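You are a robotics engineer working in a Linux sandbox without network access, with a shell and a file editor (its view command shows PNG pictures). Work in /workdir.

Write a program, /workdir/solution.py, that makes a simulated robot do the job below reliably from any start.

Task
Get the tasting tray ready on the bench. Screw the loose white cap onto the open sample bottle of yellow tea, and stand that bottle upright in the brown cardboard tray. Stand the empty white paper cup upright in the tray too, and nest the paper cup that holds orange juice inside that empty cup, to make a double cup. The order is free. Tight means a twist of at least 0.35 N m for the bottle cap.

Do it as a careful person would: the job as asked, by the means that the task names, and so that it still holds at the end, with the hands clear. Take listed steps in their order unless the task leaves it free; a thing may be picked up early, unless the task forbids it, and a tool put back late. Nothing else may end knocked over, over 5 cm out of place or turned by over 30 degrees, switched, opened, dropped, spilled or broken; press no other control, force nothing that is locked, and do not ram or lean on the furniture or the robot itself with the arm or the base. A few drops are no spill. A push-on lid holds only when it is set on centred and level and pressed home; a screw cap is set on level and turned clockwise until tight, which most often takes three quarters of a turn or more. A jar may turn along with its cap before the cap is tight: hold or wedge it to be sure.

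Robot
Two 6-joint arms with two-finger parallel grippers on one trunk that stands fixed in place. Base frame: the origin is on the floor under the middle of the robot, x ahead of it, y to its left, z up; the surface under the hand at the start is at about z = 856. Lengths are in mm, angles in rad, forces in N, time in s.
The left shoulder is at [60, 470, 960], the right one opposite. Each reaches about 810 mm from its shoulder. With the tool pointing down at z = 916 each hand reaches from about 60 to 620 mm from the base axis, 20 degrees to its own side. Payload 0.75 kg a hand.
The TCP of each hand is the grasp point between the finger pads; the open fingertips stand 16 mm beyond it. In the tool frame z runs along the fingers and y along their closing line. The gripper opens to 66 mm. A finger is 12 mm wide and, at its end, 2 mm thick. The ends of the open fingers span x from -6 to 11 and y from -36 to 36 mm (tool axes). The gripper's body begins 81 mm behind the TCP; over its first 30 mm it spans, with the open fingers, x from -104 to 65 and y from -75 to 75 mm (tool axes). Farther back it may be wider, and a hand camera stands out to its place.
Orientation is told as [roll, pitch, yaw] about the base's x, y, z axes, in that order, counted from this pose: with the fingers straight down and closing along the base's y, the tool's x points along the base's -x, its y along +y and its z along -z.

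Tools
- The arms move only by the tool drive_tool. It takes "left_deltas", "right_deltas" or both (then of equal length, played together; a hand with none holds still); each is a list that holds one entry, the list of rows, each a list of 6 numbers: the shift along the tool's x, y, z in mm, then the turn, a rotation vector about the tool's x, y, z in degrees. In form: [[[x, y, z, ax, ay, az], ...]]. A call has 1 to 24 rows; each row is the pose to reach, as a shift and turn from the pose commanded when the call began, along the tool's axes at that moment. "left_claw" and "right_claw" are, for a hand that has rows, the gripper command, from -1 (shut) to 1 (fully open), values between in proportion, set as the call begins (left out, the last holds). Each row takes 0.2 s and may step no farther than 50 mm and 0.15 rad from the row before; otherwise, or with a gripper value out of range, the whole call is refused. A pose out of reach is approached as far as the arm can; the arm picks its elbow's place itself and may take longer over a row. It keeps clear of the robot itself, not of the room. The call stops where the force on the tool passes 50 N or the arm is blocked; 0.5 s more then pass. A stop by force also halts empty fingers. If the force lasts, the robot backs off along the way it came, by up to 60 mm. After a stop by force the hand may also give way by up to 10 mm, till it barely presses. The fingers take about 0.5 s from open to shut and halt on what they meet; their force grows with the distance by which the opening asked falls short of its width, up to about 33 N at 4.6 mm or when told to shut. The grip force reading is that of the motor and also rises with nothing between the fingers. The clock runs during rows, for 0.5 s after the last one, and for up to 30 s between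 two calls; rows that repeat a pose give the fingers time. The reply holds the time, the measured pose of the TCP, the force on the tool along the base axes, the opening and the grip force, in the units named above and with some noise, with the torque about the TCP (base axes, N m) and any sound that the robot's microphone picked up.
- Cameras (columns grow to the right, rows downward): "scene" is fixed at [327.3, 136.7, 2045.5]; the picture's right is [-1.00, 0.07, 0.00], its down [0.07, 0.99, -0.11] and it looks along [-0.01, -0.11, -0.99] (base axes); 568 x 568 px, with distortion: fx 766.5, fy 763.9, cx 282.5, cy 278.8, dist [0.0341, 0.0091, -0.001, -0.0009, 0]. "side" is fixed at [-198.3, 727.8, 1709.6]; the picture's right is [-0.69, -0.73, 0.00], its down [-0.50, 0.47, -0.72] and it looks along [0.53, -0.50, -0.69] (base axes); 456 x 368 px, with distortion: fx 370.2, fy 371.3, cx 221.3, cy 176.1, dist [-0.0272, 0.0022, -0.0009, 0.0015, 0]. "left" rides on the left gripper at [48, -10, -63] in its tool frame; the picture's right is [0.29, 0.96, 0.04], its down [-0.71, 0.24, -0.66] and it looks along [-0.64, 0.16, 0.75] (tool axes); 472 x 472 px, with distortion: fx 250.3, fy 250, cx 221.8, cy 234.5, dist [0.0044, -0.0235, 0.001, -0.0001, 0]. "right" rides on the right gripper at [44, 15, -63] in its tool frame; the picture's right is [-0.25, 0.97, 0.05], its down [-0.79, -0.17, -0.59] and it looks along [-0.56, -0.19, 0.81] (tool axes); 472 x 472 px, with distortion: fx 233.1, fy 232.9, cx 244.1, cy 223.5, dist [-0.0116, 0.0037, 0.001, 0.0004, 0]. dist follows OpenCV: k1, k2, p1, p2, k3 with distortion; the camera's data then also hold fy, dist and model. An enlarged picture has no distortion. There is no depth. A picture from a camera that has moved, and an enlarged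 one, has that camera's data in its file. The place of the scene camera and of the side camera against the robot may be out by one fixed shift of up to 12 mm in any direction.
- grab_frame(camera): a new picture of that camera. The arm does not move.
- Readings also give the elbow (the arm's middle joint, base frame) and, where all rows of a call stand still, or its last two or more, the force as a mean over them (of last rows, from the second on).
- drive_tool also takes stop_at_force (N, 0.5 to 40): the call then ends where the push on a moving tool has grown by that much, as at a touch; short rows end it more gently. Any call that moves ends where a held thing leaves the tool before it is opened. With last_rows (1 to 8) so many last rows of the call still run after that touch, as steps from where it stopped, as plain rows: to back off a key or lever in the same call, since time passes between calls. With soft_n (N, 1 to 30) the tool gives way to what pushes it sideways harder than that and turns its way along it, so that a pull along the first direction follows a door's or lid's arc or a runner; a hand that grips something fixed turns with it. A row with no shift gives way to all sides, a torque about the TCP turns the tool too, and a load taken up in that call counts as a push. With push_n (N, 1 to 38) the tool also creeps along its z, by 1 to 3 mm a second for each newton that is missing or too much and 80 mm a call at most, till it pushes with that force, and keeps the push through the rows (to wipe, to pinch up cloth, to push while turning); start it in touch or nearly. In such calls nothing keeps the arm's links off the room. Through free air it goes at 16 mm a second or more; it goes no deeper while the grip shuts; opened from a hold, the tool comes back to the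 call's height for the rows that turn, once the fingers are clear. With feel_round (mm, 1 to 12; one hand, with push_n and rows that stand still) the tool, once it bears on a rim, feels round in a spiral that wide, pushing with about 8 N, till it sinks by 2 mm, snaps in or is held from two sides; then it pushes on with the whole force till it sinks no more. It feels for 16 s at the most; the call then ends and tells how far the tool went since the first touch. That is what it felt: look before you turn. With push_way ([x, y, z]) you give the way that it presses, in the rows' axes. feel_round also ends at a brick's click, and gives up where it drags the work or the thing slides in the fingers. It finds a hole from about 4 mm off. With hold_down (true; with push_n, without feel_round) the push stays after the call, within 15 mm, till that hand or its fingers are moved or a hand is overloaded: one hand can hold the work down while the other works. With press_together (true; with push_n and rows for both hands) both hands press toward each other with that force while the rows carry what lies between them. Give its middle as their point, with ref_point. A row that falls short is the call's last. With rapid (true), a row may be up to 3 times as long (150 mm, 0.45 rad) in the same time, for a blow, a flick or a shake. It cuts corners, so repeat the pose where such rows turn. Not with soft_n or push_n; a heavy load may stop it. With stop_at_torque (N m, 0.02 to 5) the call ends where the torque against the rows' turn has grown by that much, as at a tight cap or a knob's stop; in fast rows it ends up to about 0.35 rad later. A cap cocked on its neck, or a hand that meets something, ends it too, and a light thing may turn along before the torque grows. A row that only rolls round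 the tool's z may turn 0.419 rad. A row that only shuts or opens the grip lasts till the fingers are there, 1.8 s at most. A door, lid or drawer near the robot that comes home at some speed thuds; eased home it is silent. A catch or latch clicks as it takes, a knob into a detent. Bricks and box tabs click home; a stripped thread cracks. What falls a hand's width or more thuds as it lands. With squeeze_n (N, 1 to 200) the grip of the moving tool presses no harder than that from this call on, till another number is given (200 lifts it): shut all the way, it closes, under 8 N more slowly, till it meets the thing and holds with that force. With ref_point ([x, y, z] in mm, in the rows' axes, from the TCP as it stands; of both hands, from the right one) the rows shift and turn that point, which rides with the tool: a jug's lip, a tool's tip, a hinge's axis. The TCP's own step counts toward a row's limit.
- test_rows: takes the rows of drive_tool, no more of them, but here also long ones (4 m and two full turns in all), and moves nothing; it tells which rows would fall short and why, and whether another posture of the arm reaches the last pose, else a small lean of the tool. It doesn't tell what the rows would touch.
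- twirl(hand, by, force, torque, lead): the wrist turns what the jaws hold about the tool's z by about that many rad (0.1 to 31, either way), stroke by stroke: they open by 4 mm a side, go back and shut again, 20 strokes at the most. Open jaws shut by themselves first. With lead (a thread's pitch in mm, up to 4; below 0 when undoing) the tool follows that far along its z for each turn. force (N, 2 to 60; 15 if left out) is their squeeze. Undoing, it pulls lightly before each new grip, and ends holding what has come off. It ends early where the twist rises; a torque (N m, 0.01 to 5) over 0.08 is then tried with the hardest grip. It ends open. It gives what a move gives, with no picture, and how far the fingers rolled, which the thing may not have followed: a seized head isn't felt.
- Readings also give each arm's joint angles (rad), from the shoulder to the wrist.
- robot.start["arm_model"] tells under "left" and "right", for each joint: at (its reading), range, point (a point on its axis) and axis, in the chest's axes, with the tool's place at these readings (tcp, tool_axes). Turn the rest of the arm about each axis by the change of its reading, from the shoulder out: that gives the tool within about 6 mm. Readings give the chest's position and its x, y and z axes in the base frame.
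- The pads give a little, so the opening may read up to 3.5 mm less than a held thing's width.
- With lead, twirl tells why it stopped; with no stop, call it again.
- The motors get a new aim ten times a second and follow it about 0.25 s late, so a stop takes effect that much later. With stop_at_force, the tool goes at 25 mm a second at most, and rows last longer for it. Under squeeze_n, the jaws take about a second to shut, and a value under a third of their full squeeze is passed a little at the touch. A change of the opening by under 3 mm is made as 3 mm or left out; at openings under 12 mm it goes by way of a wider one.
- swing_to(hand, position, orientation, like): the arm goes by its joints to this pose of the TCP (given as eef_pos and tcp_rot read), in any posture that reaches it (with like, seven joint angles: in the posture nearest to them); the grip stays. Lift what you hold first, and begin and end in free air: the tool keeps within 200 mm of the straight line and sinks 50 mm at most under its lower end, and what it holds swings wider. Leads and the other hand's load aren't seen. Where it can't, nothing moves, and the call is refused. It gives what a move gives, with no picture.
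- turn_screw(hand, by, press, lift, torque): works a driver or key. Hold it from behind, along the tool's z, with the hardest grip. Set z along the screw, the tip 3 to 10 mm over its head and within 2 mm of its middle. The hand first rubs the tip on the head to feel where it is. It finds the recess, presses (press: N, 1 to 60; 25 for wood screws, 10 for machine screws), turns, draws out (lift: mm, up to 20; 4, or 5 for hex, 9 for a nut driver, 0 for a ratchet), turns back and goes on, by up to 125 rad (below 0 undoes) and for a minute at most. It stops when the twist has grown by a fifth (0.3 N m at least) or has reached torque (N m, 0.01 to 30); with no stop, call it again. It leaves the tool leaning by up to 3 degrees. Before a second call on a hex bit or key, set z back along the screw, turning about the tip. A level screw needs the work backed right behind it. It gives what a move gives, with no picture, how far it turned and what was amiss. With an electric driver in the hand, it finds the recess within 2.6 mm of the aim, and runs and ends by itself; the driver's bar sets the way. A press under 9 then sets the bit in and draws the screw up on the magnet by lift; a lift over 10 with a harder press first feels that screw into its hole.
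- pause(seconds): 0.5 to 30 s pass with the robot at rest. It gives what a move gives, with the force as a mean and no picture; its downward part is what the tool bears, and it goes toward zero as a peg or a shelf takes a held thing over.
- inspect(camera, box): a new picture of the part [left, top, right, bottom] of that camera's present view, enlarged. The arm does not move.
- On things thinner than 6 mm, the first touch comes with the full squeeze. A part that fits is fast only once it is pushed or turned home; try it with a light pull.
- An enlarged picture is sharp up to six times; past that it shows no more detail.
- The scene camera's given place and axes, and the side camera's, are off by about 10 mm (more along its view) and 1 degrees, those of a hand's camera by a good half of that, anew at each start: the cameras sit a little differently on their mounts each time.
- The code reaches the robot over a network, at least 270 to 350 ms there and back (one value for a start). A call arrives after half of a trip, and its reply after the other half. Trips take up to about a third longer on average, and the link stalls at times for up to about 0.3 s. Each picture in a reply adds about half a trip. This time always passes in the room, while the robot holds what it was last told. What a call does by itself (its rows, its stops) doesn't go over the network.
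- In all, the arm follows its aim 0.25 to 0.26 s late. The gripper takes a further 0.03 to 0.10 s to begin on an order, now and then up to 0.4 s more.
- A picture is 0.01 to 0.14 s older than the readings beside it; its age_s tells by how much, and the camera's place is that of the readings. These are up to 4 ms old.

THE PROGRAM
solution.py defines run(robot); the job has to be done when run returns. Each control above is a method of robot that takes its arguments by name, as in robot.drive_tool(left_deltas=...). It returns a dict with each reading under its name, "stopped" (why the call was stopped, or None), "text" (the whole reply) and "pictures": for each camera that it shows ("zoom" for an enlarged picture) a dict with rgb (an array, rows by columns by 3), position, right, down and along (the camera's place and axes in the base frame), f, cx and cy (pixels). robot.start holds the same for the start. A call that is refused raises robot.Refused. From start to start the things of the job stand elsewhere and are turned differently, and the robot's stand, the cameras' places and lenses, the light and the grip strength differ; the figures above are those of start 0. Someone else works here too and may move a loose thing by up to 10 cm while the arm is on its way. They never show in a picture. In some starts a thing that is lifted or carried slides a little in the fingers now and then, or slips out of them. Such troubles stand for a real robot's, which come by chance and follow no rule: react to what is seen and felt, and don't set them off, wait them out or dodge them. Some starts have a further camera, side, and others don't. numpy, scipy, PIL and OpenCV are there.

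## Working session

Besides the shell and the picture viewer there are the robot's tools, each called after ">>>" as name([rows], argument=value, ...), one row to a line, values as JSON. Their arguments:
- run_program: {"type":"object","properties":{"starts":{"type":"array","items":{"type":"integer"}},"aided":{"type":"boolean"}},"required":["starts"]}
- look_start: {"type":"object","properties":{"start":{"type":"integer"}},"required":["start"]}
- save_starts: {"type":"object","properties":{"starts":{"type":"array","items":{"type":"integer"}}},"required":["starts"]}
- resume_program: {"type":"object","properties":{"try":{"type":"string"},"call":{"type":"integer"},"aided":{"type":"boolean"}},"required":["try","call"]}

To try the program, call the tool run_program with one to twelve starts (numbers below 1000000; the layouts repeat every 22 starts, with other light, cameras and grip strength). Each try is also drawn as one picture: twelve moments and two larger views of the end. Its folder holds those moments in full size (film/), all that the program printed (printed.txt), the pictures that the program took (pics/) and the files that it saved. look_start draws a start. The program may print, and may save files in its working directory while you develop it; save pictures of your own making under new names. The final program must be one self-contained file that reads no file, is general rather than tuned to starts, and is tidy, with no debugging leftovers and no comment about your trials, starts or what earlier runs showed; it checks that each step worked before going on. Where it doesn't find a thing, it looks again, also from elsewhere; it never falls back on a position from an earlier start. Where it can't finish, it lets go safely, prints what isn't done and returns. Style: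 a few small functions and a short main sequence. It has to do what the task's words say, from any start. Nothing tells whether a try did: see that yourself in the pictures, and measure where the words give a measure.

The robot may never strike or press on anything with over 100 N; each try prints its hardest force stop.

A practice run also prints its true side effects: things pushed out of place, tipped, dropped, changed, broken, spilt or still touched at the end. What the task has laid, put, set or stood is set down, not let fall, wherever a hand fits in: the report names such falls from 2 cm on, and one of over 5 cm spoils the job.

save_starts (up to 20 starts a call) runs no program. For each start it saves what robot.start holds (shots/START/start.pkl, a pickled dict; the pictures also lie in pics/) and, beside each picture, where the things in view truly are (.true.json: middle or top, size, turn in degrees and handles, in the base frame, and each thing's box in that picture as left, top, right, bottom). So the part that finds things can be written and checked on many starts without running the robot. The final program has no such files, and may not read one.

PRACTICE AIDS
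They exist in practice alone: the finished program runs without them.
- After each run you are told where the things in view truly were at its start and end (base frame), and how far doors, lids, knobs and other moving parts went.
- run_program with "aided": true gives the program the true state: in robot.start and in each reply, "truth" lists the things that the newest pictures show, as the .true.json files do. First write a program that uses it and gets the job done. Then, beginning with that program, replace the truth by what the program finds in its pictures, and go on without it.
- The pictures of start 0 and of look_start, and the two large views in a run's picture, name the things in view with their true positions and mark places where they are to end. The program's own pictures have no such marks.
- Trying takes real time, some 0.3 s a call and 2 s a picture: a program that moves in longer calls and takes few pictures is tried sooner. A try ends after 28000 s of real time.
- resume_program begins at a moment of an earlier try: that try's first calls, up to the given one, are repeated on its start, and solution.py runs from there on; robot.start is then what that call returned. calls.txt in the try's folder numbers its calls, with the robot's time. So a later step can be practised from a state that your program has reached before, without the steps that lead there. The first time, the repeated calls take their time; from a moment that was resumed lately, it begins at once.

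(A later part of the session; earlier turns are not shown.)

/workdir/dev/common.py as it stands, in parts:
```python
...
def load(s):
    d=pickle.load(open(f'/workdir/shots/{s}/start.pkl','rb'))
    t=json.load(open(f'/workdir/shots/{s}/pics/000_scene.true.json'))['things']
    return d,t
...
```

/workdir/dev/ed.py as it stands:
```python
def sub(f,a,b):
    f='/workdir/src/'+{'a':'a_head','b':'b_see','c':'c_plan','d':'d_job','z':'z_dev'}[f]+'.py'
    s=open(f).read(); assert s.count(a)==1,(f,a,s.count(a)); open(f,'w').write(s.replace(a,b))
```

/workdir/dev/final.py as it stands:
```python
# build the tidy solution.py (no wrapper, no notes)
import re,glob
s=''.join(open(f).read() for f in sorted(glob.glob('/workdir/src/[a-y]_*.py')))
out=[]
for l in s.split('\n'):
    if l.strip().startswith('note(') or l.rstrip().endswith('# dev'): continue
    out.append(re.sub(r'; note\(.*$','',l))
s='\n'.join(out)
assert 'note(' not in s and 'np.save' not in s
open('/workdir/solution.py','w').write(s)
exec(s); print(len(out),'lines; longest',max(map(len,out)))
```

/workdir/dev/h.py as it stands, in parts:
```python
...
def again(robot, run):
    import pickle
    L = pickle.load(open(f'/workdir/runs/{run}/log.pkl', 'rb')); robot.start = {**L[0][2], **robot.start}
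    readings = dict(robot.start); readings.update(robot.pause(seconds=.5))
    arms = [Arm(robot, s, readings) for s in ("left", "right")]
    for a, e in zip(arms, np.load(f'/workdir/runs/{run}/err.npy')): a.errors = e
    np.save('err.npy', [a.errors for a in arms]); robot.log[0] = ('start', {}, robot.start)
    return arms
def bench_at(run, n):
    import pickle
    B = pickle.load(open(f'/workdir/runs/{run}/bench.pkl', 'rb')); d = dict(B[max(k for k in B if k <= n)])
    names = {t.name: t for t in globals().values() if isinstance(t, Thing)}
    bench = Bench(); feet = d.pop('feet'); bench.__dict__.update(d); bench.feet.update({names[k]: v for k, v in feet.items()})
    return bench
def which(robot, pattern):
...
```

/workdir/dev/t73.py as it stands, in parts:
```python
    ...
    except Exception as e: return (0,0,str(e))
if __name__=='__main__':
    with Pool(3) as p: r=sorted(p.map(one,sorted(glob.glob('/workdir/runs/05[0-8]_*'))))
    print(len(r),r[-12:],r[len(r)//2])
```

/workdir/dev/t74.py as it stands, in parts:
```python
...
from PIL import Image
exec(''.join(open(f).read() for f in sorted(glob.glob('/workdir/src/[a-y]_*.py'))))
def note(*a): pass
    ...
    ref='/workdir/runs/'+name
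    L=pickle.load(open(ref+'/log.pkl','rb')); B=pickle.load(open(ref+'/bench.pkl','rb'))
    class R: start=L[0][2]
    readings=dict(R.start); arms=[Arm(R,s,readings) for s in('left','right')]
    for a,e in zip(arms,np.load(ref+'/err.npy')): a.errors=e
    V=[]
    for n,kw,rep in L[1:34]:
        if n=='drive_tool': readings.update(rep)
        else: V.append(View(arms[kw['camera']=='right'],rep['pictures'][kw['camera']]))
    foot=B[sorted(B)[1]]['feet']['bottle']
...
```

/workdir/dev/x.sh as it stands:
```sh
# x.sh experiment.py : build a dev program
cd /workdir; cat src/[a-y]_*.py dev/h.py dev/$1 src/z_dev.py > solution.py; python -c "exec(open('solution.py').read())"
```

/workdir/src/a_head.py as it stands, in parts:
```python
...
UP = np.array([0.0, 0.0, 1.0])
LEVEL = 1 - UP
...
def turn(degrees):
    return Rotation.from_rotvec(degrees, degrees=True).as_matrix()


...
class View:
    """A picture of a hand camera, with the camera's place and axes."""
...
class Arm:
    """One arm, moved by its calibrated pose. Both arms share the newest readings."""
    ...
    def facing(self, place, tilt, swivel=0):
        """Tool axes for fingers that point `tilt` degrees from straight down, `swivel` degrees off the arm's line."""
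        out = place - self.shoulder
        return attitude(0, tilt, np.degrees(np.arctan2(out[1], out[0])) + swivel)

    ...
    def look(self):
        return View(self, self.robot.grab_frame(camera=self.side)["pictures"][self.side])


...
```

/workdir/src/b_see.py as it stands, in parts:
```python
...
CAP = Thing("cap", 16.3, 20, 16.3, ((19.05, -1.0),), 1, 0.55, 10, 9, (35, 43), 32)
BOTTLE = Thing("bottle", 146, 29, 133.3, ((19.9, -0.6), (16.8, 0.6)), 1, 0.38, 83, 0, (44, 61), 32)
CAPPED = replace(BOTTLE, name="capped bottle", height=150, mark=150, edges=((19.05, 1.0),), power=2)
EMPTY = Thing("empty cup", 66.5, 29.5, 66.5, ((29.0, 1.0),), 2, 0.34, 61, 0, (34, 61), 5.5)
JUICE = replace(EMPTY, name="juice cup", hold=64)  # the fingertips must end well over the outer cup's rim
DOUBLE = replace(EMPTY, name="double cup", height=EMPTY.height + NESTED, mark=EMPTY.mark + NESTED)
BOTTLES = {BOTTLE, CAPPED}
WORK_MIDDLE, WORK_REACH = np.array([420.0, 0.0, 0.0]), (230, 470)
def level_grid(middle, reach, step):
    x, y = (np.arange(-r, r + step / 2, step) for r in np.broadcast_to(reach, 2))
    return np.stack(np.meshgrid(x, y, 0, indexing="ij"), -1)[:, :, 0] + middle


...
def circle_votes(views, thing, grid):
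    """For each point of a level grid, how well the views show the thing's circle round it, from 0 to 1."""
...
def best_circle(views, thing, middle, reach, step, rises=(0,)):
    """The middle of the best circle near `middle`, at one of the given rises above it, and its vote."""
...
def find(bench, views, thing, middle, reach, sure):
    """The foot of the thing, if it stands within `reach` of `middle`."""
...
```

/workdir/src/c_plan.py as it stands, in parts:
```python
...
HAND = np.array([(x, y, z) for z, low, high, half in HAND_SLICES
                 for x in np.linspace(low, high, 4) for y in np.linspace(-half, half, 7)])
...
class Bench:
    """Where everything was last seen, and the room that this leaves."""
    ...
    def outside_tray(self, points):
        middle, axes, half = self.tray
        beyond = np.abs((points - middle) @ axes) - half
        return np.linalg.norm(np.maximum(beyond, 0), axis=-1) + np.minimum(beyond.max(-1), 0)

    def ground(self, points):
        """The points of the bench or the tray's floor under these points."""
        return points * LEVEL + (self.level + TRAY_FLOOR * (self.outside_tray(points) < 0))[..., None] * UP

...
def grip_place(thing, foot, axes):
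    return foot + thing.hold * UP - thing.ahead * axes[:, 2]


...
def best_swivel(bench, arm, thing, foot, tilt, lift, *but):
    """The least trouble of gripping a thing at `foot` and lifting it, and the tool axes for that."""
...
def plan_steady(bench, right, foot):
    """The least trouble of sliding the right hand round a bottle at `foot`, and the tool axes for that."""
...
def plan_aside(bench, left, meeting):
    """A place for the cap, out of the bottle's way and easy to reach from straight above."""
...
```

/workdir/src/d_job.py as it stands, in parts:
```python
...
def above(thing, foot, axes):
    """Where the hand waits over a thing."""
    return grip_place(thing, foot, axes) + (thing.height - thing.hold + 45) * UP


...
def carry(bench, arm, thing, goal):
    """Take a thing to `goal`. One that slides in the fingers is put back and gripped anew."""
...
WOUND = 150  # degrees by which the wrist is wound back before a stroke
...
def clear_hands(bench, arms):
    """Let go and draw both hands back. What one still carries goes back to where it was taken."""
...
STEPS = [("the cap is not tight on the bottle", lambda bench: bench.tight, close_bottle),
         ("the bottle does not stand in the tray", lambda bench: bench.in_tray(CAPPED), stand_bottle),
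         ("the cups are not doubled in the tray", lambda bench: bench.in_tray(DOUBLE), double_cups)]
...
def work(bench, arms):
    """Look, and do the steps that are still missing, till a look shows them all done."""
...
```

View /workdir/dev/v.png

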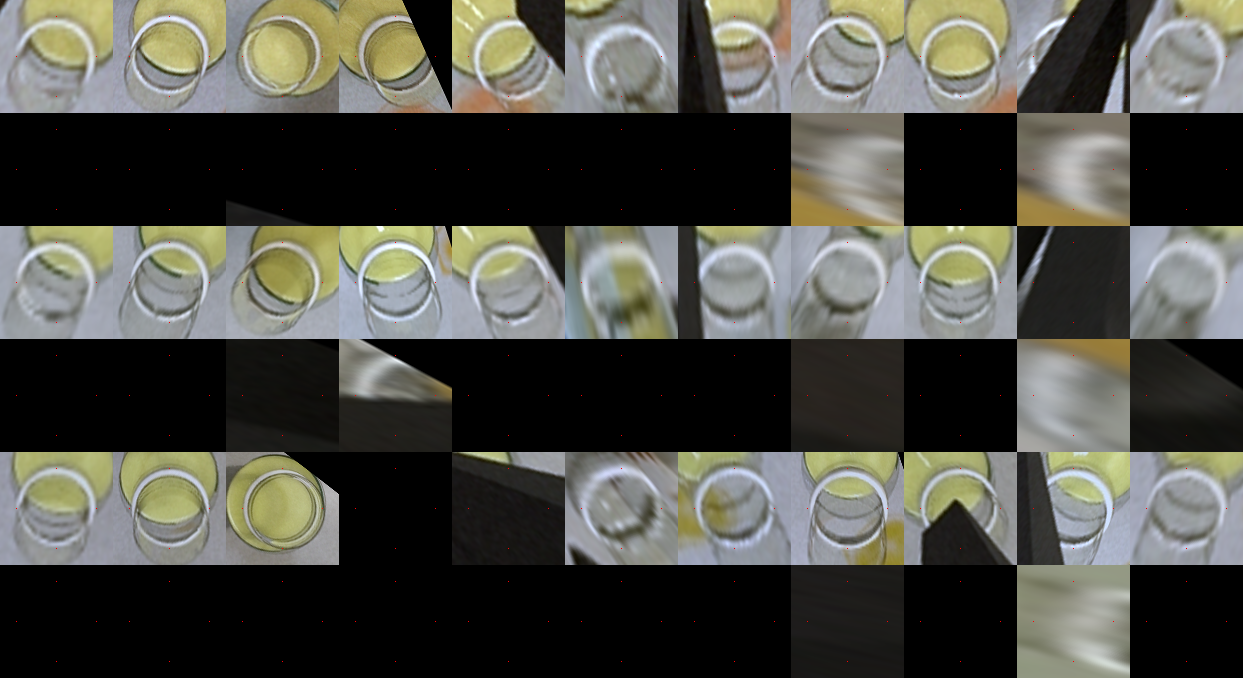

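```bash
cd /workdir; grep -h "find .*views 1$" runs/0[3-6]*/trace.txt | sed 's/.*find \(.*\) \[.*vote \([0-9.-]*\).*/\2 \1/' | awk '$1<0.40' | sort -n | tr '\n' ';'; echo; cat > dev/t75.py <<'E'
# true and false votes in first and last surveys, at one height and at three
import sys,glob,pickle,collections
from multiprocessing import Pool
exec(''.join(open(f).read() for f in sorted(glob.glob('/workdir/src/[a-y]_*.py'))))
def note(*a): pass
def one(ref):
    out=[]
    try:
        L=pickle.load(open(ref+'/log.pkl','rb')); B=pickle.load(open(ref+'/bench.pkl','rb'))
        if L[1][0]!='drive_tool' or 'double cup' not in B[max(B)]['feet'] and 'double cup' not in B[sorted(B)[-2]]['feet']: return []
        class R: start=L[0][2]
        readings=dict(R.start); arms=[Arm(R,s,readings) for s in('left','right')]
        for a,e in zip(arms,np.load(ref+'/err.npy')): a.errors=e
        V=[]
        for n,kw,rep in L[1:]:
            if n!='grab_frame': readings.update(rep)
            else: V.append(View(arms[kw['camera']=='right'],rep['pictures'][kw['camera']]))
        for views,k,things in ((V[:22],sorted(B)[1],(BOTTLE,CAPPED,DOUBLE,EMPTY)),(V[-22:],sorted(B)[-2],(CAP,CAPPED,DOUBLE))):
            d=dict(B[k]); feet=d.pop('feet'); bench=Bench(); bench.__dict__.update(d)
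            for thing in things:
                grid=bench.ground(level_grid(WORK_MIDDLE,np.add(WORK_REACH,thing.radius+3),1.25))+thing.mark*UP
                votes=circle_votes(views,thing,grid)*(np.abs(grid-WORK_MIDDLE)[...,:2]<=WORK_REACH).all(2)
                if thing in (DOUBLE,EMPTY):
                    for n,f in feet.items():
                        if 'bottle' in n: votes[np.linalg.norm((grid-f)*LEVEL,axis=2)<30]=0
                for _ in range(3):
                    peak=grid[np.unravel_index(votes.argmax(),votes.shape)]; votes[np.linalg.norm(grid-peak,axis=2)<30]=0
                    v=[best_circle(views,thing,peak+r*UP,3,.5)[1] for r in (0,-2.5,2.5)]
                    true=any(np.linalg.norm((peak-f)[:2])<10 for n,f in feet.items() if n==thing.name or thing is EMPTY and n=='juice cup')
                    out.append((thing.name,true,round(float(v[0]),2),round(float(max(v)),2),ref[-12:]))
    except Exception as e: print(ref,repr(e))
    return out
if __name__=='__main__':
    with Pool(4) as p: r=sum(p.map(one,sorted(glob.glob('/workdir/runs/05[0-8]_*')+glob.glob('/workdir/runs/069_*'))),[])
    for n in sorted({x[0] for x in r}):
        for c in (2,3):
            T=sorted(x[c] for x in r if x[0]==n and x[1]); F=sorted((x[c],x[4]) for x in r if x[0]==n and not x[1])
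            print(n,'one' if c==2 else 'three',len(T),'true',T[:5],'false',F[-4:])
E
timeout 570 python dev/t75.py
```

```text
0.05 empty cup;0.06 cap;0.06 empty cup;0.07 empty cup;0.07 empty cup;0.07 empty cup;0.09 empty cup;0.10 empty cup;0.10 empty cup;0.11 double cup;0.11 double cup;0.11 empty cup;0.11 empty cup;0.11 empty cup;0.11 juice cup;0.12 double cup;0.12 empty cup;0.13 double cup;0.13 empty cup;0.14 cap;0.14 empty cup;0.14 empty cup;0.15 double cup;0.16 empty cup;0.17 bottle;0.18 empty cup;0.19 bottle;0.19 empty cup;0.20 bottle;0.20 cap;0.21 juice cup;0.22 bottle;0.22 double cup;0.23 double cup;0.25 bottle;0.27 double cup;0.36 bottle;0.36 bottle;0.36 capped bottle;0.37 bottle;0.38 bottle;0.39 bottle;0.39 bottle;0.39 double cup;0.39 juice cup;
/workdir/runs/056_start125 FileNotFoundError(2, 'No such file or directory')
/workdir/runs/056_start134 FileNotFoundError(2, 'No such file or directory')
/workdir/runs/056_start135 FileNotFoundError(2, 'No such file or directory')
/workdir/runs/056_start136 FileNotFoundError(2, 'No such file or directory')
/workdir/runs/056_start137 FileNotFoundError(2, 'No such file or directory')
/workdir/runs/056_start138 FileNotFoundError(2, 'No such file or directory')
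/workdir/runs/056_start139 FileNotFoundError(2, 'No such file or directory')
/workdir/runs/056_start140 FileNotFoundError(2, 'No such file or directory')
/workdir/runs/056_start141 FileNotFoundError(2, 'No such file or directory')
/workdir/runs/056_start142 FileNotFoundError(2, 'No such file or directory')
/workdir/runs/056_start143 FileNotFoundError(2, 'No such file or directory')
/workdir/runs/056_start146 FileNotFoundError(2, 'No such file or directory')
bottle one 37 true [0.42, 0.5, 0.59, 0.59, 0.61] false [(0.24, '069_start166'), (0.25, '051_start123'), (0.26, '/050_start41'), (0.3, '069_start167')]
bottle three 37 true [0.56, 0.59, 0.64, 0.65, 0.66] false [(0.26, '/050_start41'), (0.26, '069_start166'), (0.27, '051_start123'), (0.37, '069_start167')]
cap one 1 true [0.88] false [(0.35, '069_start160'), (0.36, '058_start140'), (0.37, '069_start162'), (0.37, '069_start168')]
cap three 1 true [0.88] false [(0.38, '058_start140'), (0.4, '051_start115'), (0.4, '069_start162'), (0.42, '069_start160')]
capped bottle one 34 true [0.54, 0.57, 0.6, 0.61, 0.62] false [(0.34, '069_start171'), (0.35, '069_start170'), (0.36, '069_start167'), (0.43, '051_start123')]
capped bottle three 34 true [0.62, 0.63, 0.65, 0.65, 0.66] false [(0.36, '069_start170'), (0.37, '069_start171'), (0.39, '069_start167'), (0.48, '051_start123')]
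double cup one 35 true [0.4, 0.4, 0.45, 0.46, 0.47] false [(0.25, '058_start146'), (0.25, '069_start168'), (0.25, '069_start168'), (0.26, '058_start146')]
double cup three 35 true [0.48, 0.5, 0.51, 0.51, 0.52] false [(0.25, '058_start146'), (0.25, '069_start168'), (0.25, '069_start168'), (0.26, '058_start146')]
empty cup one 74 true [0.44, 0.46, 0.48, 0.51, 0.52] false [(0.2, '058_start125'), (0.2, '058_start138'), (0.21, '069_start163'), (0.23, '051_start117')]
empty cup three 74 true [0.53, 0.54, 0.55, 0.58, 0.58] false [(0.2, '058_start125'), (0.2, '058_start138'), (0.21, '069_start163'), (0.23, '051_start117')]
```

```bash
cd /workdir/dev && python - <<'E'
from ed import sub
sub('b','def find(bench, views, thing, middle, reach, sure):','def find(bench, views, thing, middle, reach, sure, rises=(0,)):')
sub('b','mark, vote = best_circle(views, thing, peak, 3, 0.5)','mark, vote = best_circle(views, thing, peak, 3, 0.5, rises)')
sub('b','            return mark - thing.mark * UP\n','            return np.r_[mark[:2], peak[2] - thing.mark]\n')
sub('b','1, 0.38, 83,','1, 0.45, 83,')
sub('b','def best_circle(views, thing, middle, reach, step, rises=(0,)):','def best_circle(views, thing, middle, reach, step, rises):')
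sub('d','WORK_REACH, thing.sure)','WORK_REACH, thing.sure, (0, -2.5, 2.5))')
sub('d','14, 0.33)','14, 0.31)')
E
cd /workdir; grep -n "best_circle(" src/[a-d]*.py; python dev/final.py; sed -i 's/^def note(\*a): print.*/def note(*a): print("  #",*a)/' dev/t70.py; python dev/t70.py 068_start154 067_start154 2 39 188 222 2>&1 | tail -24; sed -n 60,100p runs/065_start101/trace.txt | cut -c1-170; sed -n 30,40p runs/065_start101/calls.txt; wc -l runs/065_start101/calls.txt
```

```text
src/b_see.py:74:def best_circle(views, thing, middle, reach, step, rises):
src/b_see.py:105:        mark, vote = best_circle(views, thing, peak, 3, 0.5, rises)
src/d_job.py:8:    top = best_circle(views, CAP, WORK_MIDDLE + (ROUGH_BENCH + CAP.mark) * UP, WORK_REACH, 2, (-12, -4, 4, 12))[0]
src/d_job.py:9:    top, vote = best_circle(views[::2], CAP, top, 8, 0.5, np.arange(-7, 7.1, 0.5))
990 lines; longest 120
2 39
  # 855.5 [  1.4 248. ] [465.9  32.5 855.5] [ 83.4 117.7]
  # find cap [377.4 216.2 871.8] vote 0.97 views 22
  # find bottle [484.9 266.1 991.3] vote 0.78 views 22
  # find double cup [ 480.5 -263.   944.5] vote 0.20 views 22
  # find double cup [ 545.  -387.5  947. ] vote 0.13 views 22
  # find double cup [213.  363.2 947. ] vote 0.19 views 22
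  # find empty cup [ 493.  -264.2  924.5] vote 0.72 views 22
  # find empty cup [ 322.5 -185.   924.5] vote 0.70 views 22
  # find juice cup [ 493.  -264.2  924.5] vote 0.72 views 22
{'cap': array([377.4, 216.2, 855.5]), 'bottle': array([484.9, 266.1, 855.5]), 'empty cup': array([ 322.5, -185. ,  855.5]), 'juice cup': array([ 493. , -264.2,  855.5])}
188 222
  # 855.5 [  1.4 248. ] [467.4  31.5 855.5] [ 83.  116.9]
  # find cap [ 204.9 -318.3  869.3] vote 0.24 views 22
  # find cap [219.9 425.9 869.3] vote 0.16 views 22
  # find cap [199.2 328.7 869.3] vote 0.16 views 22
  # find capped bottle [ 492.9   59.2 1010. ] vote 0.77 views 22
  # find double cup [213. 365. 947.] vote 0.24 views 22
  # find double cup [ 478.5 -262.5  944.5] vote 0.21 views 22
  # find double cup [ 543.8 -384.8  949.5] vote 0.15 views 22
  # find empty cup [ 493.  -264.2  924.5] vote 0.72 views 22
  # find empty cup [ 324.2 -255.5  924.5] vote 0.68 views 22
  # find juice cup [ 493.  -264.2  924.5] vote 0.72 views 22
{'capped bottle': array([492.9,  59.2, 860. ]), 'empty cup': array([ 324.2, -255.5,  855.5]), 'juice cup': array([ 493. , -264.2,  855.5])}
   # == lower
22 211.6 drive_tool left 5x[12.5  1.8 22.3 -0.7  2.5  0.1] -> [320.3, 130.8, 978.6] F[0.1, 1.1, 38.3] Tz0.22 w50.9 g31.7
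   # move err [ 2.   0.2 14.3] q [-0.2  1.   0.3]
   # nudge err [2.  0.2 0. ] q [-0.2  1.   0.3]
23  grab_frame camera=left
   T bottle [316, 133, 938] yaw -74.0 tilt 1 foot 863.0
24 213.2 drive_tool left 1x[0. 0. 0. 0. 0. 0.] left_claw=1.0 -> [315.5, 135.5, 945.0] F[1.9, -1.5, 5.8] Tz-0.01 w65.9 g0.0
25 217.1 drive_tool left 15x[ -28.9    7.8 -113.3    0.5   -2.2    0. ] -> [317.0, 129.3, 1041.7] F[1.9, -0.7, -8.7] Tz-0.01 w65.9 g0.0
   # move err [ -3.   -2.2 -20.6] q [-0.1  1.3  0.3]
26  grab_frame camera=left
   T bottle [314, 134, 937] yaw -74.0 tilt 0 foot 864.0
   # find bottle [319.9 131.6 997.3] vote 0.94 views 1
   # moved [-0.1  1.6  0. ]
   # == pick cap
   # == travel
   # way 120.0 0
27 218.9 drive_tool left 2x[-2.1  0.9 -9.6 -0.   0.2 -0. ] -> [316.6, 129.7, 1051.6] F[1.0, -0.6, -8.9] Tz-0.02 w65.9 g0.1
   # move err [-0.5  0.4  0. ] q [-0.1  1.4  0.2]
28 220.8 drive_tool left 5x[ 54.3 113.2   2.7   2.9  11.6  13.9] -> [357.3, 247.3, 1052.1] F[13.1, -10.0, 3.7] Tz0.01 w65.9 g0.1
   # move err [0.6 0.  1.3] q [-0.1  1.5 -0.3]
   # nudge err [0.6 0.  1.3] q [-0.1  1.5 -0.3]
29 224.3 drive_tool left 13x[ -3.8  -8.5 133.1   0.1   3.9  -0.6] -> [359.7, 244.3, 933.1] F[2.2, -1.9, 7.4] Tz0.02 w65.9 g0.0
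   # move err [ 4.5 -2.5  1.8] q [-0.1  1.2 -0.3]
30  grab_frame camera=left
   # find cap [358.4 234.1 880.3] vote 0.14 views 1
   # TROUBLE the cap is not where it was expected
   # == clear_hands
31 226.0 drive_tool left 1x[0. 0. 0. 0. 0. 0.] left_claw=1.0 -> [359.7, 244.3, 933.0] F[1.4, -0.8, 6.9] Tz0.0 w65.9 g0.2
   # == travel
   # way 0.0 0
32 228.7 drive_tool left 9x[ 150.    10.8 -170.5    0.6    0.3  -24.7] -> [279.8, 361.0, 1096.9] F[1.4, -1.7, -8.9] Tz-0.07 w65.9 g0.1
   # move err [-2.3 -5.8  0.8] q [-0.1  1.7 -0.1]
33 230.2 drive_tool left 2x[ 1.7  6.4  5.8 -0.9 -0.9 -2.3] -> [282.8, 367.9, 1096.6] F[10.4, -4.4, 7.7] Tz-0.01 w65.9 g0.1
   # move err [0.7 1.  0.3] q [-0.1  1.7 -0. ]
34 231.3 drive_tool right 1x[0. 0. 0. 0. 0. 0.] right_claw=1.0 -> [275.7, -363.6, 1093.5] F[-7.9, -5.2, -10.0] Tz0.02 w65.9 g0.1
   # == look_around
35 232.9 drive_tool left 4x[-22.2 -12.  -50.1   0.3   1.6  -5.7] right 4x[-17.7  14.  -54.2  -0.5   0.1   6.5] -> [289.8, 345.4, 1148.2] F[-8.2, 5.7, -12.2] Tz-0.11 w65.9
36  grab_frame camera=left
37  grab_frame camera=right
38 236.7 drive_tool left 9x[-99.6  35.6  49.3 -16.5 -11.8 -38.2] right 9x[-95.1 -39.7  39.5  15.4 -15.5  37. ] -> [395.8, 343.4, 1098.4] F[-11.6, 7.9, -6.3] Tz0.15 w65.9 
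39  grab_frame camera=left
30 40.3 s grab_frame
31 43.6 s drive_tool
32 44.0 s grab_frame
33 44.5 s grab_frame
34 75.7 s drive_tool
35 77.0 s drive_tool
36 77.4 s grab_frame
37 78.9 s drive_tool
38 80.2 s drive_tool
39 81.5 s drive_tool
40 83.2 s drive_tool
459 runs/065_start101/calls.txt
```

```bash
cd /workdir; grep " 231.3 s" runs/065_start101/calls.txt; cat > dev/e27.py <<'E'
def run(robot):
    arms,bench=which(robot,'065_start*')
    work(bench,arms)
    print([done(bench) for _,done,_ in STEPS])
E
sh dev/x.sh e27.py
```

```text
130 231.3 s drive_tool
```

>>> resume_program(try="065_start101", call=130, aided=true)

```text
start 101: the program crashed; ended at 231 s after 0 calls; force stops 0; side effects: none; picture: runs/070_start101/film.png
truly, at the start (base frame, mm): tea sample bottle middle [461.0, 296.0, 937.0], turned -61.0 degrees; delivery tray top [460.0, 118.0, 868.0], turned 0.0 degrees; paper tasting cup middle [361.0, -103.0, 897.0], turned -177.0 degrees; paper tasting cup middle [332.0, -19.0, 897.0], turned -159.0 degrees; bottle cap middle [351.0, 245.0, 872.0], turned -126.0 degrees; cardboard delivery tray middle [460.0, 118.0, 893.0], turned 0.0 degrees; sponge middle [580.0, -335.0, 880.0]; stationery drawer middle [389.0, 246.0, 737.0], slid to 0.0 (shut 0.0, open 330.0)
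truly, at the end (base frame, mm): tea sample bottle middle [309.0, 133.0, 937.0], turned -74.0 degrees; delivery tray top [460.0, 118.0, 868.0], turned 0.0 degrees; paper tasting cup middle [405.0, 83.0, 901.0], turned 166.0 degrees; paper tasting cup middle [405.0, 83.0, 926.0], turned -129.0 degrees; bottle cap middle [352.0, 248.0, 872.0], turned -125.0 degrees; sponge middle [580.0, -335.0, 880.0]; cardboard delivery tray middle [460.0, 118.0, 893.0], turned 0.0 degrees; stationery drawer middle [389.0, 246.0, 737.0], slid to 0.0 (shut 0.0, open 330.0); spares drawer middle [376.0, -147.0, 737.0], slid to 0.0 (shut 0.0, open 330.0)
truly, parts that move: stationery drawer slides from 0 (shut) to 330 (open) mm: 0 at the start, 0 to 0 on the way, 0 at the end; spares drawer slides from 0 (shut) to 330 (open) mm: 0 at the start, 0 to 0 on the way, 0 at the end; kitchen scale tare button slides from 0 (shut) to 2 (open) mm: -0 at the start, -0 to -0 on the way, -0 at the end; tag drawer slides from 0 (shut) to 330 (open) mm: 0 at the start, 0 to 0 on the way, 0 at the end
Traceback (most recent call last):
  File "solution.py", line 1100, in run
    try: _run(_P)
         ~~~~^^^^
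  File "solution.py", line 1053, in run
    arms,bench=which(robot,'065_start*')
    ^^^^^^^^^^
TypeError: cannot unpack non-iterable NoneType object
```

```bash
cd /workdir; grep " T cap\| T bottle" runs/065_start101/trace.txt | tail -4; grep "find cap " runs/065_start101/trace.txt | head -12
```

```text
   T bottle [315, 133, 937] yaw -74.0 tilt 1 foot 863.0
   T cap [339, 93, 872] yaw -40.0 tilt 0 foot 864.0
   T bottle [316, 133, 938] yaw -74.0 tilt 1 foot 863.0
   T bottle [314, 134, 937] yaw -74.0 tilt 0 foot 864.0
   # find cap [358.4 234.1 880.3] vote 0.14 views 1
   # find cap [ 216.4 -276.8  880.3] vote 0.30 views 22
   # find cap [345.7  92.  880.3] vote 0.31 views 22
   # find cap [ 215.7 -341.3  880.3] vote 0.19 views 22
   # find cap [ 215.9 -275.1  880.3] vote 0.26 views 22
   # find cap [ 216.2 -340.8  880.3] vote 0.18 views 22
   # find cap [345.2  92.5 880.3] vote 0.29 views 22
   # find cap [ 219.7 -299.3  880.3] vote 0.30 views 22
   # find cap [ 215.9 -365.8  880.3] vote 0.17 views 22
   # find cap [345.9  92.  880.3] vote 0.27 views 22
   # find cap [ 218.2 -301.1  880.3] vote 0.29 views 22
   # find cap [ 216.4 -365.3  880.3] vote 0.19 views 22
```

```bash
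cd /workdir; cat > dev/e27.py <<'E'
def run(robot):
    arms=again(robot,'069_start167'); bench=bench_at('069_start167',34)
    carry(bench,arms[0],BOTTLE,bench.feet[CAP]+52*np.array([-.6,.8,0])); clear_hands(bench,arms)
    del STEPS[1:]
    work(bench,arms)
    print([done(bench) for _,done,_ in STEPS])
E
sh dev/x.sh e27.py
```

```text
(no output)
```

>>> resume_program(try="069_start167", call=33, aided=true)

```text
start 167: the program ran to its end; ended at 430 s after 246 calls; force stops 1, the hardest at 51 N; side effects: none; picture: runs/071_start167/film.png
truly, at the start (base frame, mm): tea sample bottle middle [461.0, 295.0, 937.0], turned -61.0 degrees; delivery tray top [460.0, 118.0, 868.0], turned 0.0 degrees; paper tasting cup middle [361.0, -103.0, 897.0], turned -177.0 degrees; paper tasting cup middle [332.0, -19.0, 897.0], turned -159.0 degrees; bottle cap middle [351.0, 245.0, 872.0], turned -126.0 degrees; cardboard delivery tray middle [460.0, 118.0, 893.0], turned 0.0 degrees; stationery drawer middle [389.0, 246.0, 737.0], slid to 0.0 (shut 0.0, open 330.0); delivery card middle [576.0, 23.0, 864.0], turned -101.0 degrees; spares drawer middle [376.0, -147.0, 737.0], slid to 0.0 (shut 0.0, open 330.0)
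truly, at the end (base frame, mm): tea sample bottle middle [312.0, 133.0, 937.0], turned -71.0 degrees; delivery tray top [465.0, 101.0, 868.0], turned 0.0 degrees; paper tasting cup middle [361.0, -103.0, 897.0], turned -177.0 degrees; paper tasting cup middle [332.0, -19.0, 897.0], turned -159.0 degrees; bottle cap middle [312.0, 133.0, 1005.0], turned -66.0 degrees; sponge middle [580.0, -335.0, 880.0]; cardboard delivery tray middle [465.0, 101.0, 893.0], turned 0.0 degrees; stationery drawer middle [389.0, 246.0, 737.0], slid to 0.0 (shut 0.0, open 330.0)
truly, parts that move: stationery drawer slides from 0 (shut) to 330 (open) mm: 0 at the start, 0 to 0 on the way, 0 at the end; spares drawer slides from 0 (shut) to 330 (open) mm: 0 at the start, 0 to 0 on the way, 0 at the end; print button slides from 0 (shut) to 3 (open) mm: -0 at the start, -0 to -0 on the way, -0 at the end; sticker roll lid turns from 0 (shut) to 105 (open) degrees: -0 at the start, -0 to -0 on the way, -0 at the end; power button slides from 0 (shut) to 3 (open) mm: -0 at the start, -0 to -0 on the way, -0 at the end; kitchen scale tare button slides from 0 (shut) to 2 (open) mm: -0 at the start, -0 to -0 on the way, -0 at the end; tag drawer slides from 0 (shut) to 330 (open) mm: 0 at the start, 0 to 0 on the way, 0 at the end
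setback: the left hand was held up (stopped in row 4 (left hand): the force on the tool passed its limit at 51 N (the readings are from after the stop); the commanded pose is now the measured one)
[True]
```

```bash
cd /workdir; grep -n "== \(pick\|lower\|look\|clear\|steady\)\|TROUBLE\|find cap\|find bottle\|STOP\| T tray\| T cap" runs/071_start167/trace.txt | cut -c1-170 | head -70
```

```text
2:   # == pick bottle
13:   T cap [351, 245, 872] yaw -126.0 tilt 0 foot 864.0
14:   T tray [460, 118, 893] yaw 0.0 tilt 0 foot 864.0
15:   # find bottle [465.5 294.5 997.3] vote 0.60 views 1
55:   # == lower
72:   # find bottle [323.6 285.9 997.3] vote 0.87 views 1
74:   # == clear_hands
83:   # == look_around
118:   # find cap [355.2 243.2 880.3] vote 0.68 views 22
119:   # find bottle [323.9 286.1 997.3] vote 0.89 views 22
126:   # == pick cap
137:   # find cap [354.9 243.6 880.3] vote 0.94 views 1
156:79 165.3 drive_tool left 4x[ 4.9  6.9  7.3 -0.6  1.1  2. ] -> [360.5, 233.2, 892.9] F[0.8, -1.1, 4.8] Tz-0.2 w65.1 g0.0 !! stops so far: 1, the hardest at 51 N !! sto
157:   # TROUBLE the left hand was held up (stopped in row 4 (left hand): the force on the tool passed its limit at 51 N (the readings are from after the stop); the comma
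158:   # == clear_hands
169:   # == look_around
173:   T tray [465, 101, 893] yaw 0.0 tilt 0 foot 864.0
206:   # find cap [354.9 243.2 880.3] vote 0.74 views 22
207:   # find bottle [323.9 302.6 997.3] vote 0.88 views 22
214:   # == pick bottle
222:   # find bottle [324.5 302.5 997.3] vote 0.69 views 1
262:   # == lower
279:   # find bottle [317.1 130.8 997.3] vote 1.03 views 1
281:   # == pick cap
290:   # find cap [354.9 243.6 880.3] vote 0.97 views 1
311:   T cap [351, 244, 900] yaw -127.0 tilt 1 foot 892.0
317:   T cap [271, 364, 1085] yaw -103.0 tilt 2 foot 1076.0
320:   # == steady bottle
328:   T cap [278, 362, 1088] yaw -100.0 tilt 0 foot 1079.0
329:   # find bottle [317.  136.4 997.3] vote 0.55 views 1
358:   T cap [311, 165, 1058] yaw 23.0 tilt 9 foot 1046.0
362:   T cap [309, 159, 1051] yaw 24.0 tilt 1 foot 1042.0
363:   # find bottle [314.8 129.3 997.3] vote 0.66 views 1
369:   T cap [315, 119, 1053] yaw -157.0 tilt 0 foot 1044.0
370:   # find bottle [315.2 129.6 997.3] vote 0.81 views 1
384:   T cap [311, 133, 1008] yaw -156.0 tilt 1 foot 1000.0
396:   T cap [310, 133, 1007] yaw 84.0 tilt 0 foot 999.0
397:193 353.7 drive_tool push_n=4 stop_at_torque=0.4 left 24x[  0.    0.    0.    0.    0.  299.9] -> [317.4, 131.2, 1011.1] F[-3.2, 5.6, -0.5] Tz-0.13 w37.8 g30.8 !! sto
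410:   T cap [312, 132, 1006] yaw -67.0 tilt 1 foot 997.0
411:   # == clear_hands
434:   # == look_around
438:   T cap [312, 133, 1005] yaw -66.0 tilt 0 foot 997.0
471:   # find cap [269.4 106.7 877.8] vote 0.23 views 22
472:   # find cap [628.  102.7 880.3] vote 0.25 views 22
473:   # find cap [ 363.7 -103.3  880.3] vote 0.20 views 22
474:   # find capped bottle [ 316.2  130.9 1014. ] vote 0.85 views 22
```

View /workdir/runs/071_start167/film.png

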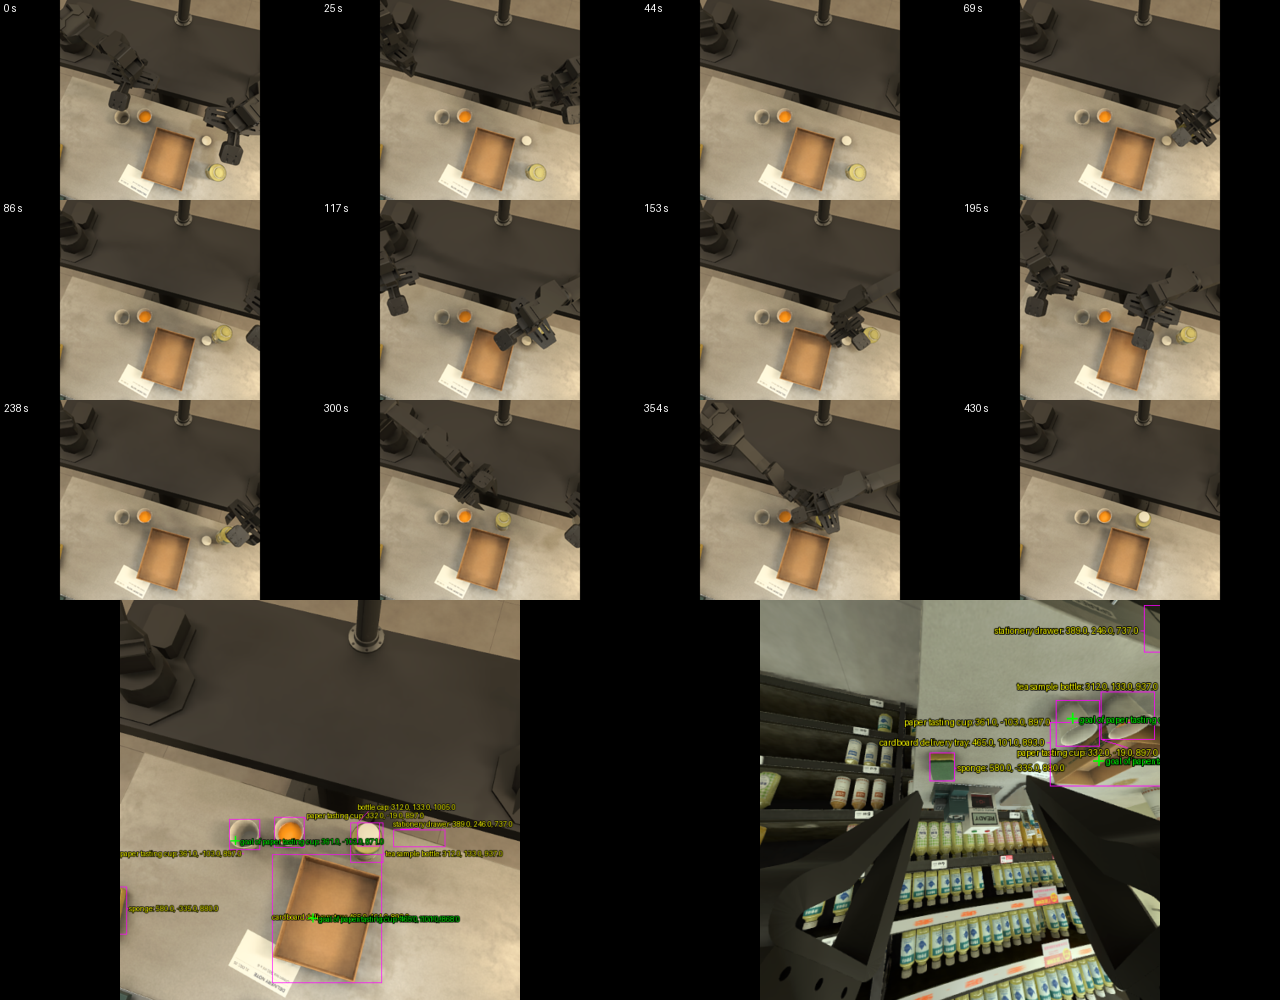

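```bash
cd /workdir; cat > dev/t76.py <<'E'
import sys,glob,pickle
exec(''.join(open(f).read() for f in sorted(glob.glob('/workdir/src/[a-y]_*.py'))))
def note(*a): pass
names={t.name:t for t in (CAP,BOTTLE,CAPPED,EMPTY,JUICE,DOUBLE)}
def gap(bench,left):
    t,axes=min((best_swivel(bench,left,CAP,bench.feet[CAP],tilt,45) for tilt in range(0,51,10)),key=lambda c:c[0])
    return bench.gap(grip_place(CAP,bench.feet[CAP],axes)+HAND@axes.T,CAP)
seen=set(); G={}
for ref in sorted(glob.glob('/workdir/runs/05[1478]_*')+glob.glob('/workdir/runs/069_*')):
    n=int(ref.split('start')[1])
    if n%22 in seen: continue
    seen.add(n%22)
    L=pickle.load(open(ref+'/log.pkl','rb')); B=pickle.load(open(ref+'/bench.pkl','rb'))
    class R: start=L[0][2]
    left=Arm(R,'left',dict(R.start))
    d=dict(B[sorted(B)[1]]); feet=d.pop('feet'); bench=Bench(); bench.__dict__.update(d); bench.feet.update({names[k]:v for k,v in feet.items()})
    print(n,round(np.linalg.norm(bench.feet[CAP]-bench.feet[BOTTLE])),round(gap(bench,left)),end=' | ')
    for r in (52,60,68,76,84,92,100):
        for a in range(0,360,45):
            b=bench.feet[CAP]+turn(a*UP)@[r,0,0]
            if bench.outside_tray(b)>30: bench.feet[BOTTLE]=b; G.setdefault(r,[]).append(gap(bench,left))
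print()
for r,g in G.items(): print(r,np.percentile(g,[0,5,20,50]).round())
E
python dev/t76.py
```

```text
112 194 18 | 113 180 58 | 114 161 26 | 115 79 12 | 116 159 18 | 117 89 18 | 118 190 67 | 119 179 40 | 120 232 95 | 121 152 18 | 122 124 16 | 123 122 18 | 124 104 25 | 125 130 22 | 126 91 18 | 127 109 26 | 128 190 48 | 129 160 16 | 130 151 43 | 131 197 58 | 132 120 18 | 133 162 28 | 
52 [-21. -17.  -6.  10.]
60 [-16. -11.  -1.  10.]
68 [-11.  -4.   3.  13.]
76 [-5.  2.  8. 15.]
84 [ 1.  6. 13. 15.]
92 [ 2. 11. 14. 16.]
100 [ 7. 13. 14. 17.]
```

```bash
cd /workdir/dev && python - <<'E'
from ed import sub
sub('c','''def plan_meeting(bench, left, right, bottle):
    """A place for the bottle where the right hand can hold it and the left one can turn its cap."""
''','''def crowds_cap(bench, left):
    """Whether the open bottle may be hiding the cap, or leaves the hand no room to take it."""
    def trouble(*but):
        return min(best_swivel(bench, left, CAP, bench.feet[CAP], tilt, 45, *but)[0] for tilt in TILTS)

    return CAP not in bench.feet or trouble() > trouble(BOTTLE) + 4


def plan_meeting(bench, left, right, bottle, shun_cap=0.7):
    """A place for the bottle where the right hand can hold it and the left one can turn its cap."""
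''')
sub('c','''        cap_in_way = CAP in bench.feet and np.linalg.norm(spot - bench.feet[CAP]) < 110
        way = np.linalg.norm(spot - bench.feet[bottle])
        hides_cap = bottle is BOTTLE and CAP not in bench.feet and way < 60
        moving = way / 300 + 0.5 * (way > 0)
        return plan_steady(bench, right, spot)[0] + above + 0.7 * cap_in_way + 5 * hides_cap + moving
''','''        cap_in_way = bottle is BOTTLE and np.linalg.norm(spot - bench.feet.get(CAP, bench.feet[BOTTLE])) < 110
        way = np.linalg.norm(spot - bench.feet[bottle])
        return plan_steady(bench, right, spot)[0] + above + shun_cap * cap_in_way + way / 300 + 0.5 * (way > 0)
''')
sub('c','SWIVELS = np.arange(-90, 91, 15)','SWIVELS, TILTS = range(-90, 91, 15), range(0, 51, 5)')
sub('c','for tilt in range(0, 51, 5):','for tilt in TILTS:')
sub('d','''def close_bottle(bench, left, right):
    bottle = CAPPED if CAPPED in bench.feet else BOTTLE
    meeting = plan_meeting(bench, left, right, bottle)
    if CAP in bench.feet and (np.linalg.norm(meeting - bench.feet[CAP]) < 110 or
                              best_swivel(bench, left, CAP, bench.feet[CAP], 0, 80, BOTTLE)[0] > 1.5):
        carry(bench, left, CAP, plan_aside(bench, left, meeting))
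    if np.linalg.norm(meeting - bench.feet[bottle]) > 0:
        carry(bench, left, bottle, meeting)
''','''def lay_out(bench, left, right, bottle):
    """Stand the bottle where both hands reach it, and the cap where it can be taken from straight above."""
    if bottle is BOTTLE and crowds_cap(bench, left):
        carry(bench, left, BOTTLE, plan_meeting(bench, left, right, BOTTLE, shun_cap=1000))
    meeting = plan_meeting(bench, left, right, bottle)
    if bottle is BOTTLE and (np.linalg.norm(meeting - bench.feet[CAP]) < 110 or
                             best_swivel(bench, left, CAP, bench.feet[CAP], 0, 80, BOTTLE)[0] > 1.5):
        carry(bench, left, CAP, plan_aside(bench, left, meeting))
    if np.linalg.norm(meeting - bench.feet[bottle]) > 0:
        carry(bench, left, bottle, meeting)


def close_bottle(bench, left, right):
    bottle = CAPPED if CAPPED in bench.feet else BOTTLE
    lay_out(bench, left, right, bottle)
''')
sub('d','axes = left.facing(meeting, 0, WOUND)','axes = left.facing(bench.feet[bottle], 0, WOUND)')
E
cd /workdir; sed -i 's/round(gap(bench,left)),end/round(gap(bench,left)),crowds_cap(bench,left),end/; s/for r in (52,60,68,76,84,92,100):/for r in ():/' dev/t76.py; python dev/t76.py; python dev/final.py; sh dev/x.sh e27.py
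```

```text
112 194 18 False | 113 180 58 False | 114 161 26 False | 115 79 12 False | 116 159 18 False | 117 89 18 False | 118 190 67 False | 119 179 40 False | 120 232 95 False | 121 152 18 False | 122 124 16 False | 123 122 18 False | 124 104 25 False | 125 130 22 False | 126 91 18 False | 127 109 26 False | 128 190 48 False | 129 160 16 False | 130 151 43 False | 131 197 58 False | 132 120 18 False | 133 162 28 False | 
1003 lines; longest 120
```

>>> resume_program(try="069_start167", call=33, aided=true)

```text
start 167: the program ran to its end; ended at 418 s after 254 calls; force stops 0; side effects: none; picture: runs/072_start167/film.png
truly, at the start (base frame, mm): tea sample bottle middle [461.0, 295.0, 937.0], turned -61.0 degrees; delivery tray top [460.0, 118.0, 868.0], turned 0.0 degrees; paper tasting cup middle [361.0, -103.0, 897.0], turned -177.0 degrees; paper tasting cup middle [332.0, -19.0, 897.0], turned -159.0 degrees; bottle cap middle [351.0, 245.0, 872.0], turned -126.0 degrees; cardboard delivery tray middle [460.0, 118.0, 893.0], turned 0.0 degrees; stationery drawer middle [389.0, 246.0, 737.0], slid to 0.0 (shut 0.0, open 330.0); delivery card middle [576.0, 23.0, 864.0], turned -101.0 degrees; spares drawer middle [376.0, -147.0, 737.0], slid to 0.0 (shut 0.0, open 330.0)
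truly, at the end (base frame, mm): tea sample bottle middle [314.0, 218.0, 937.0], turned -83.0 degrees; delivery tray top [460.0, 118.0, 868.0], turned 0.0 degrees; paper tasting cup middle [361.0, -103.0, 897.0], turned -177.0 degrees; paper tasting cup middle [332.0, -19.0, 897.0], turned -159.0 degrees; bottle cap middle [314.0, 218.0, 1005.0], turned 26.0 degrees; cardboard delivery tray middle [460.0, 118.0, 893.0], turned 0.0 degrees; sponge middle [580.0, -335.0, 880.0]; stationery drawer middle [389.0, 246.0, 737.0], slid to 0.0 (shut 0.0, open 330.0)
truly, parts that move: stationery drawer slides from 0 (shut) to 330 (open) mm: 0 at the start, 0 to 0 on the way, 0 at the end; spares drawer slides from 0 (shut) to 330 (open) mm: 0 at the start, 0 to 0 on the way, 0 at the end; kitchen scale tare button slides from 0 (shut) to 2 (open) mm: -0 at the start, -0 to -0 on the way, -0 at the end; tag drawer slides from 0 (shut) to 330 (open) mm: 0 at the start, 0 to 0 on the way, 0 at the end; sticker roll lid turns from 0 (shut) to 105 (open) degrees: -0 at the start, -0 to -0 on the way, -0 at the end; print button slides from 0 (shut) to 3 (open) mm: -0 at the start, -0 to -0 on the way, -0 at the end; power button slides from 0 (shut) to 3 (open) mm: -0 at the start, -0 to -0 on the way, -0 at the end
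[True]
```

```bash
cd /workdir; python dev/final.py; cp solution.py dev/final_v2.py; python - <<'E'
import ast,re
s=open('/workdir/solution.py').read(); t=ast.parse(s)
names=[n.name for n in ast.walk(t) if isinstance(n,(ast.FunctionDef,ast.ClassDef))]+[x.id for n in t.body if isinstance(n,ast.Assign) for x in ast.walk(n.targets[0]) if isinstance(x,ast.Name)]+[a.asname or a.name for n in t.body if isinstance(n,(ast.Import,ast.ImportFrom)) for a in n.names]
print('unused:',[n for n in names if len(re.findall(r'\b'+n+r'\b',s))<2])
print(re.findall(r'open\(|truth|pickle|\.save|\.load\(',s))
E
```

```text
1003 lines; longest 120
unused: ['run', '__getitem__', '__missing__']
['open(', 'open(']
```

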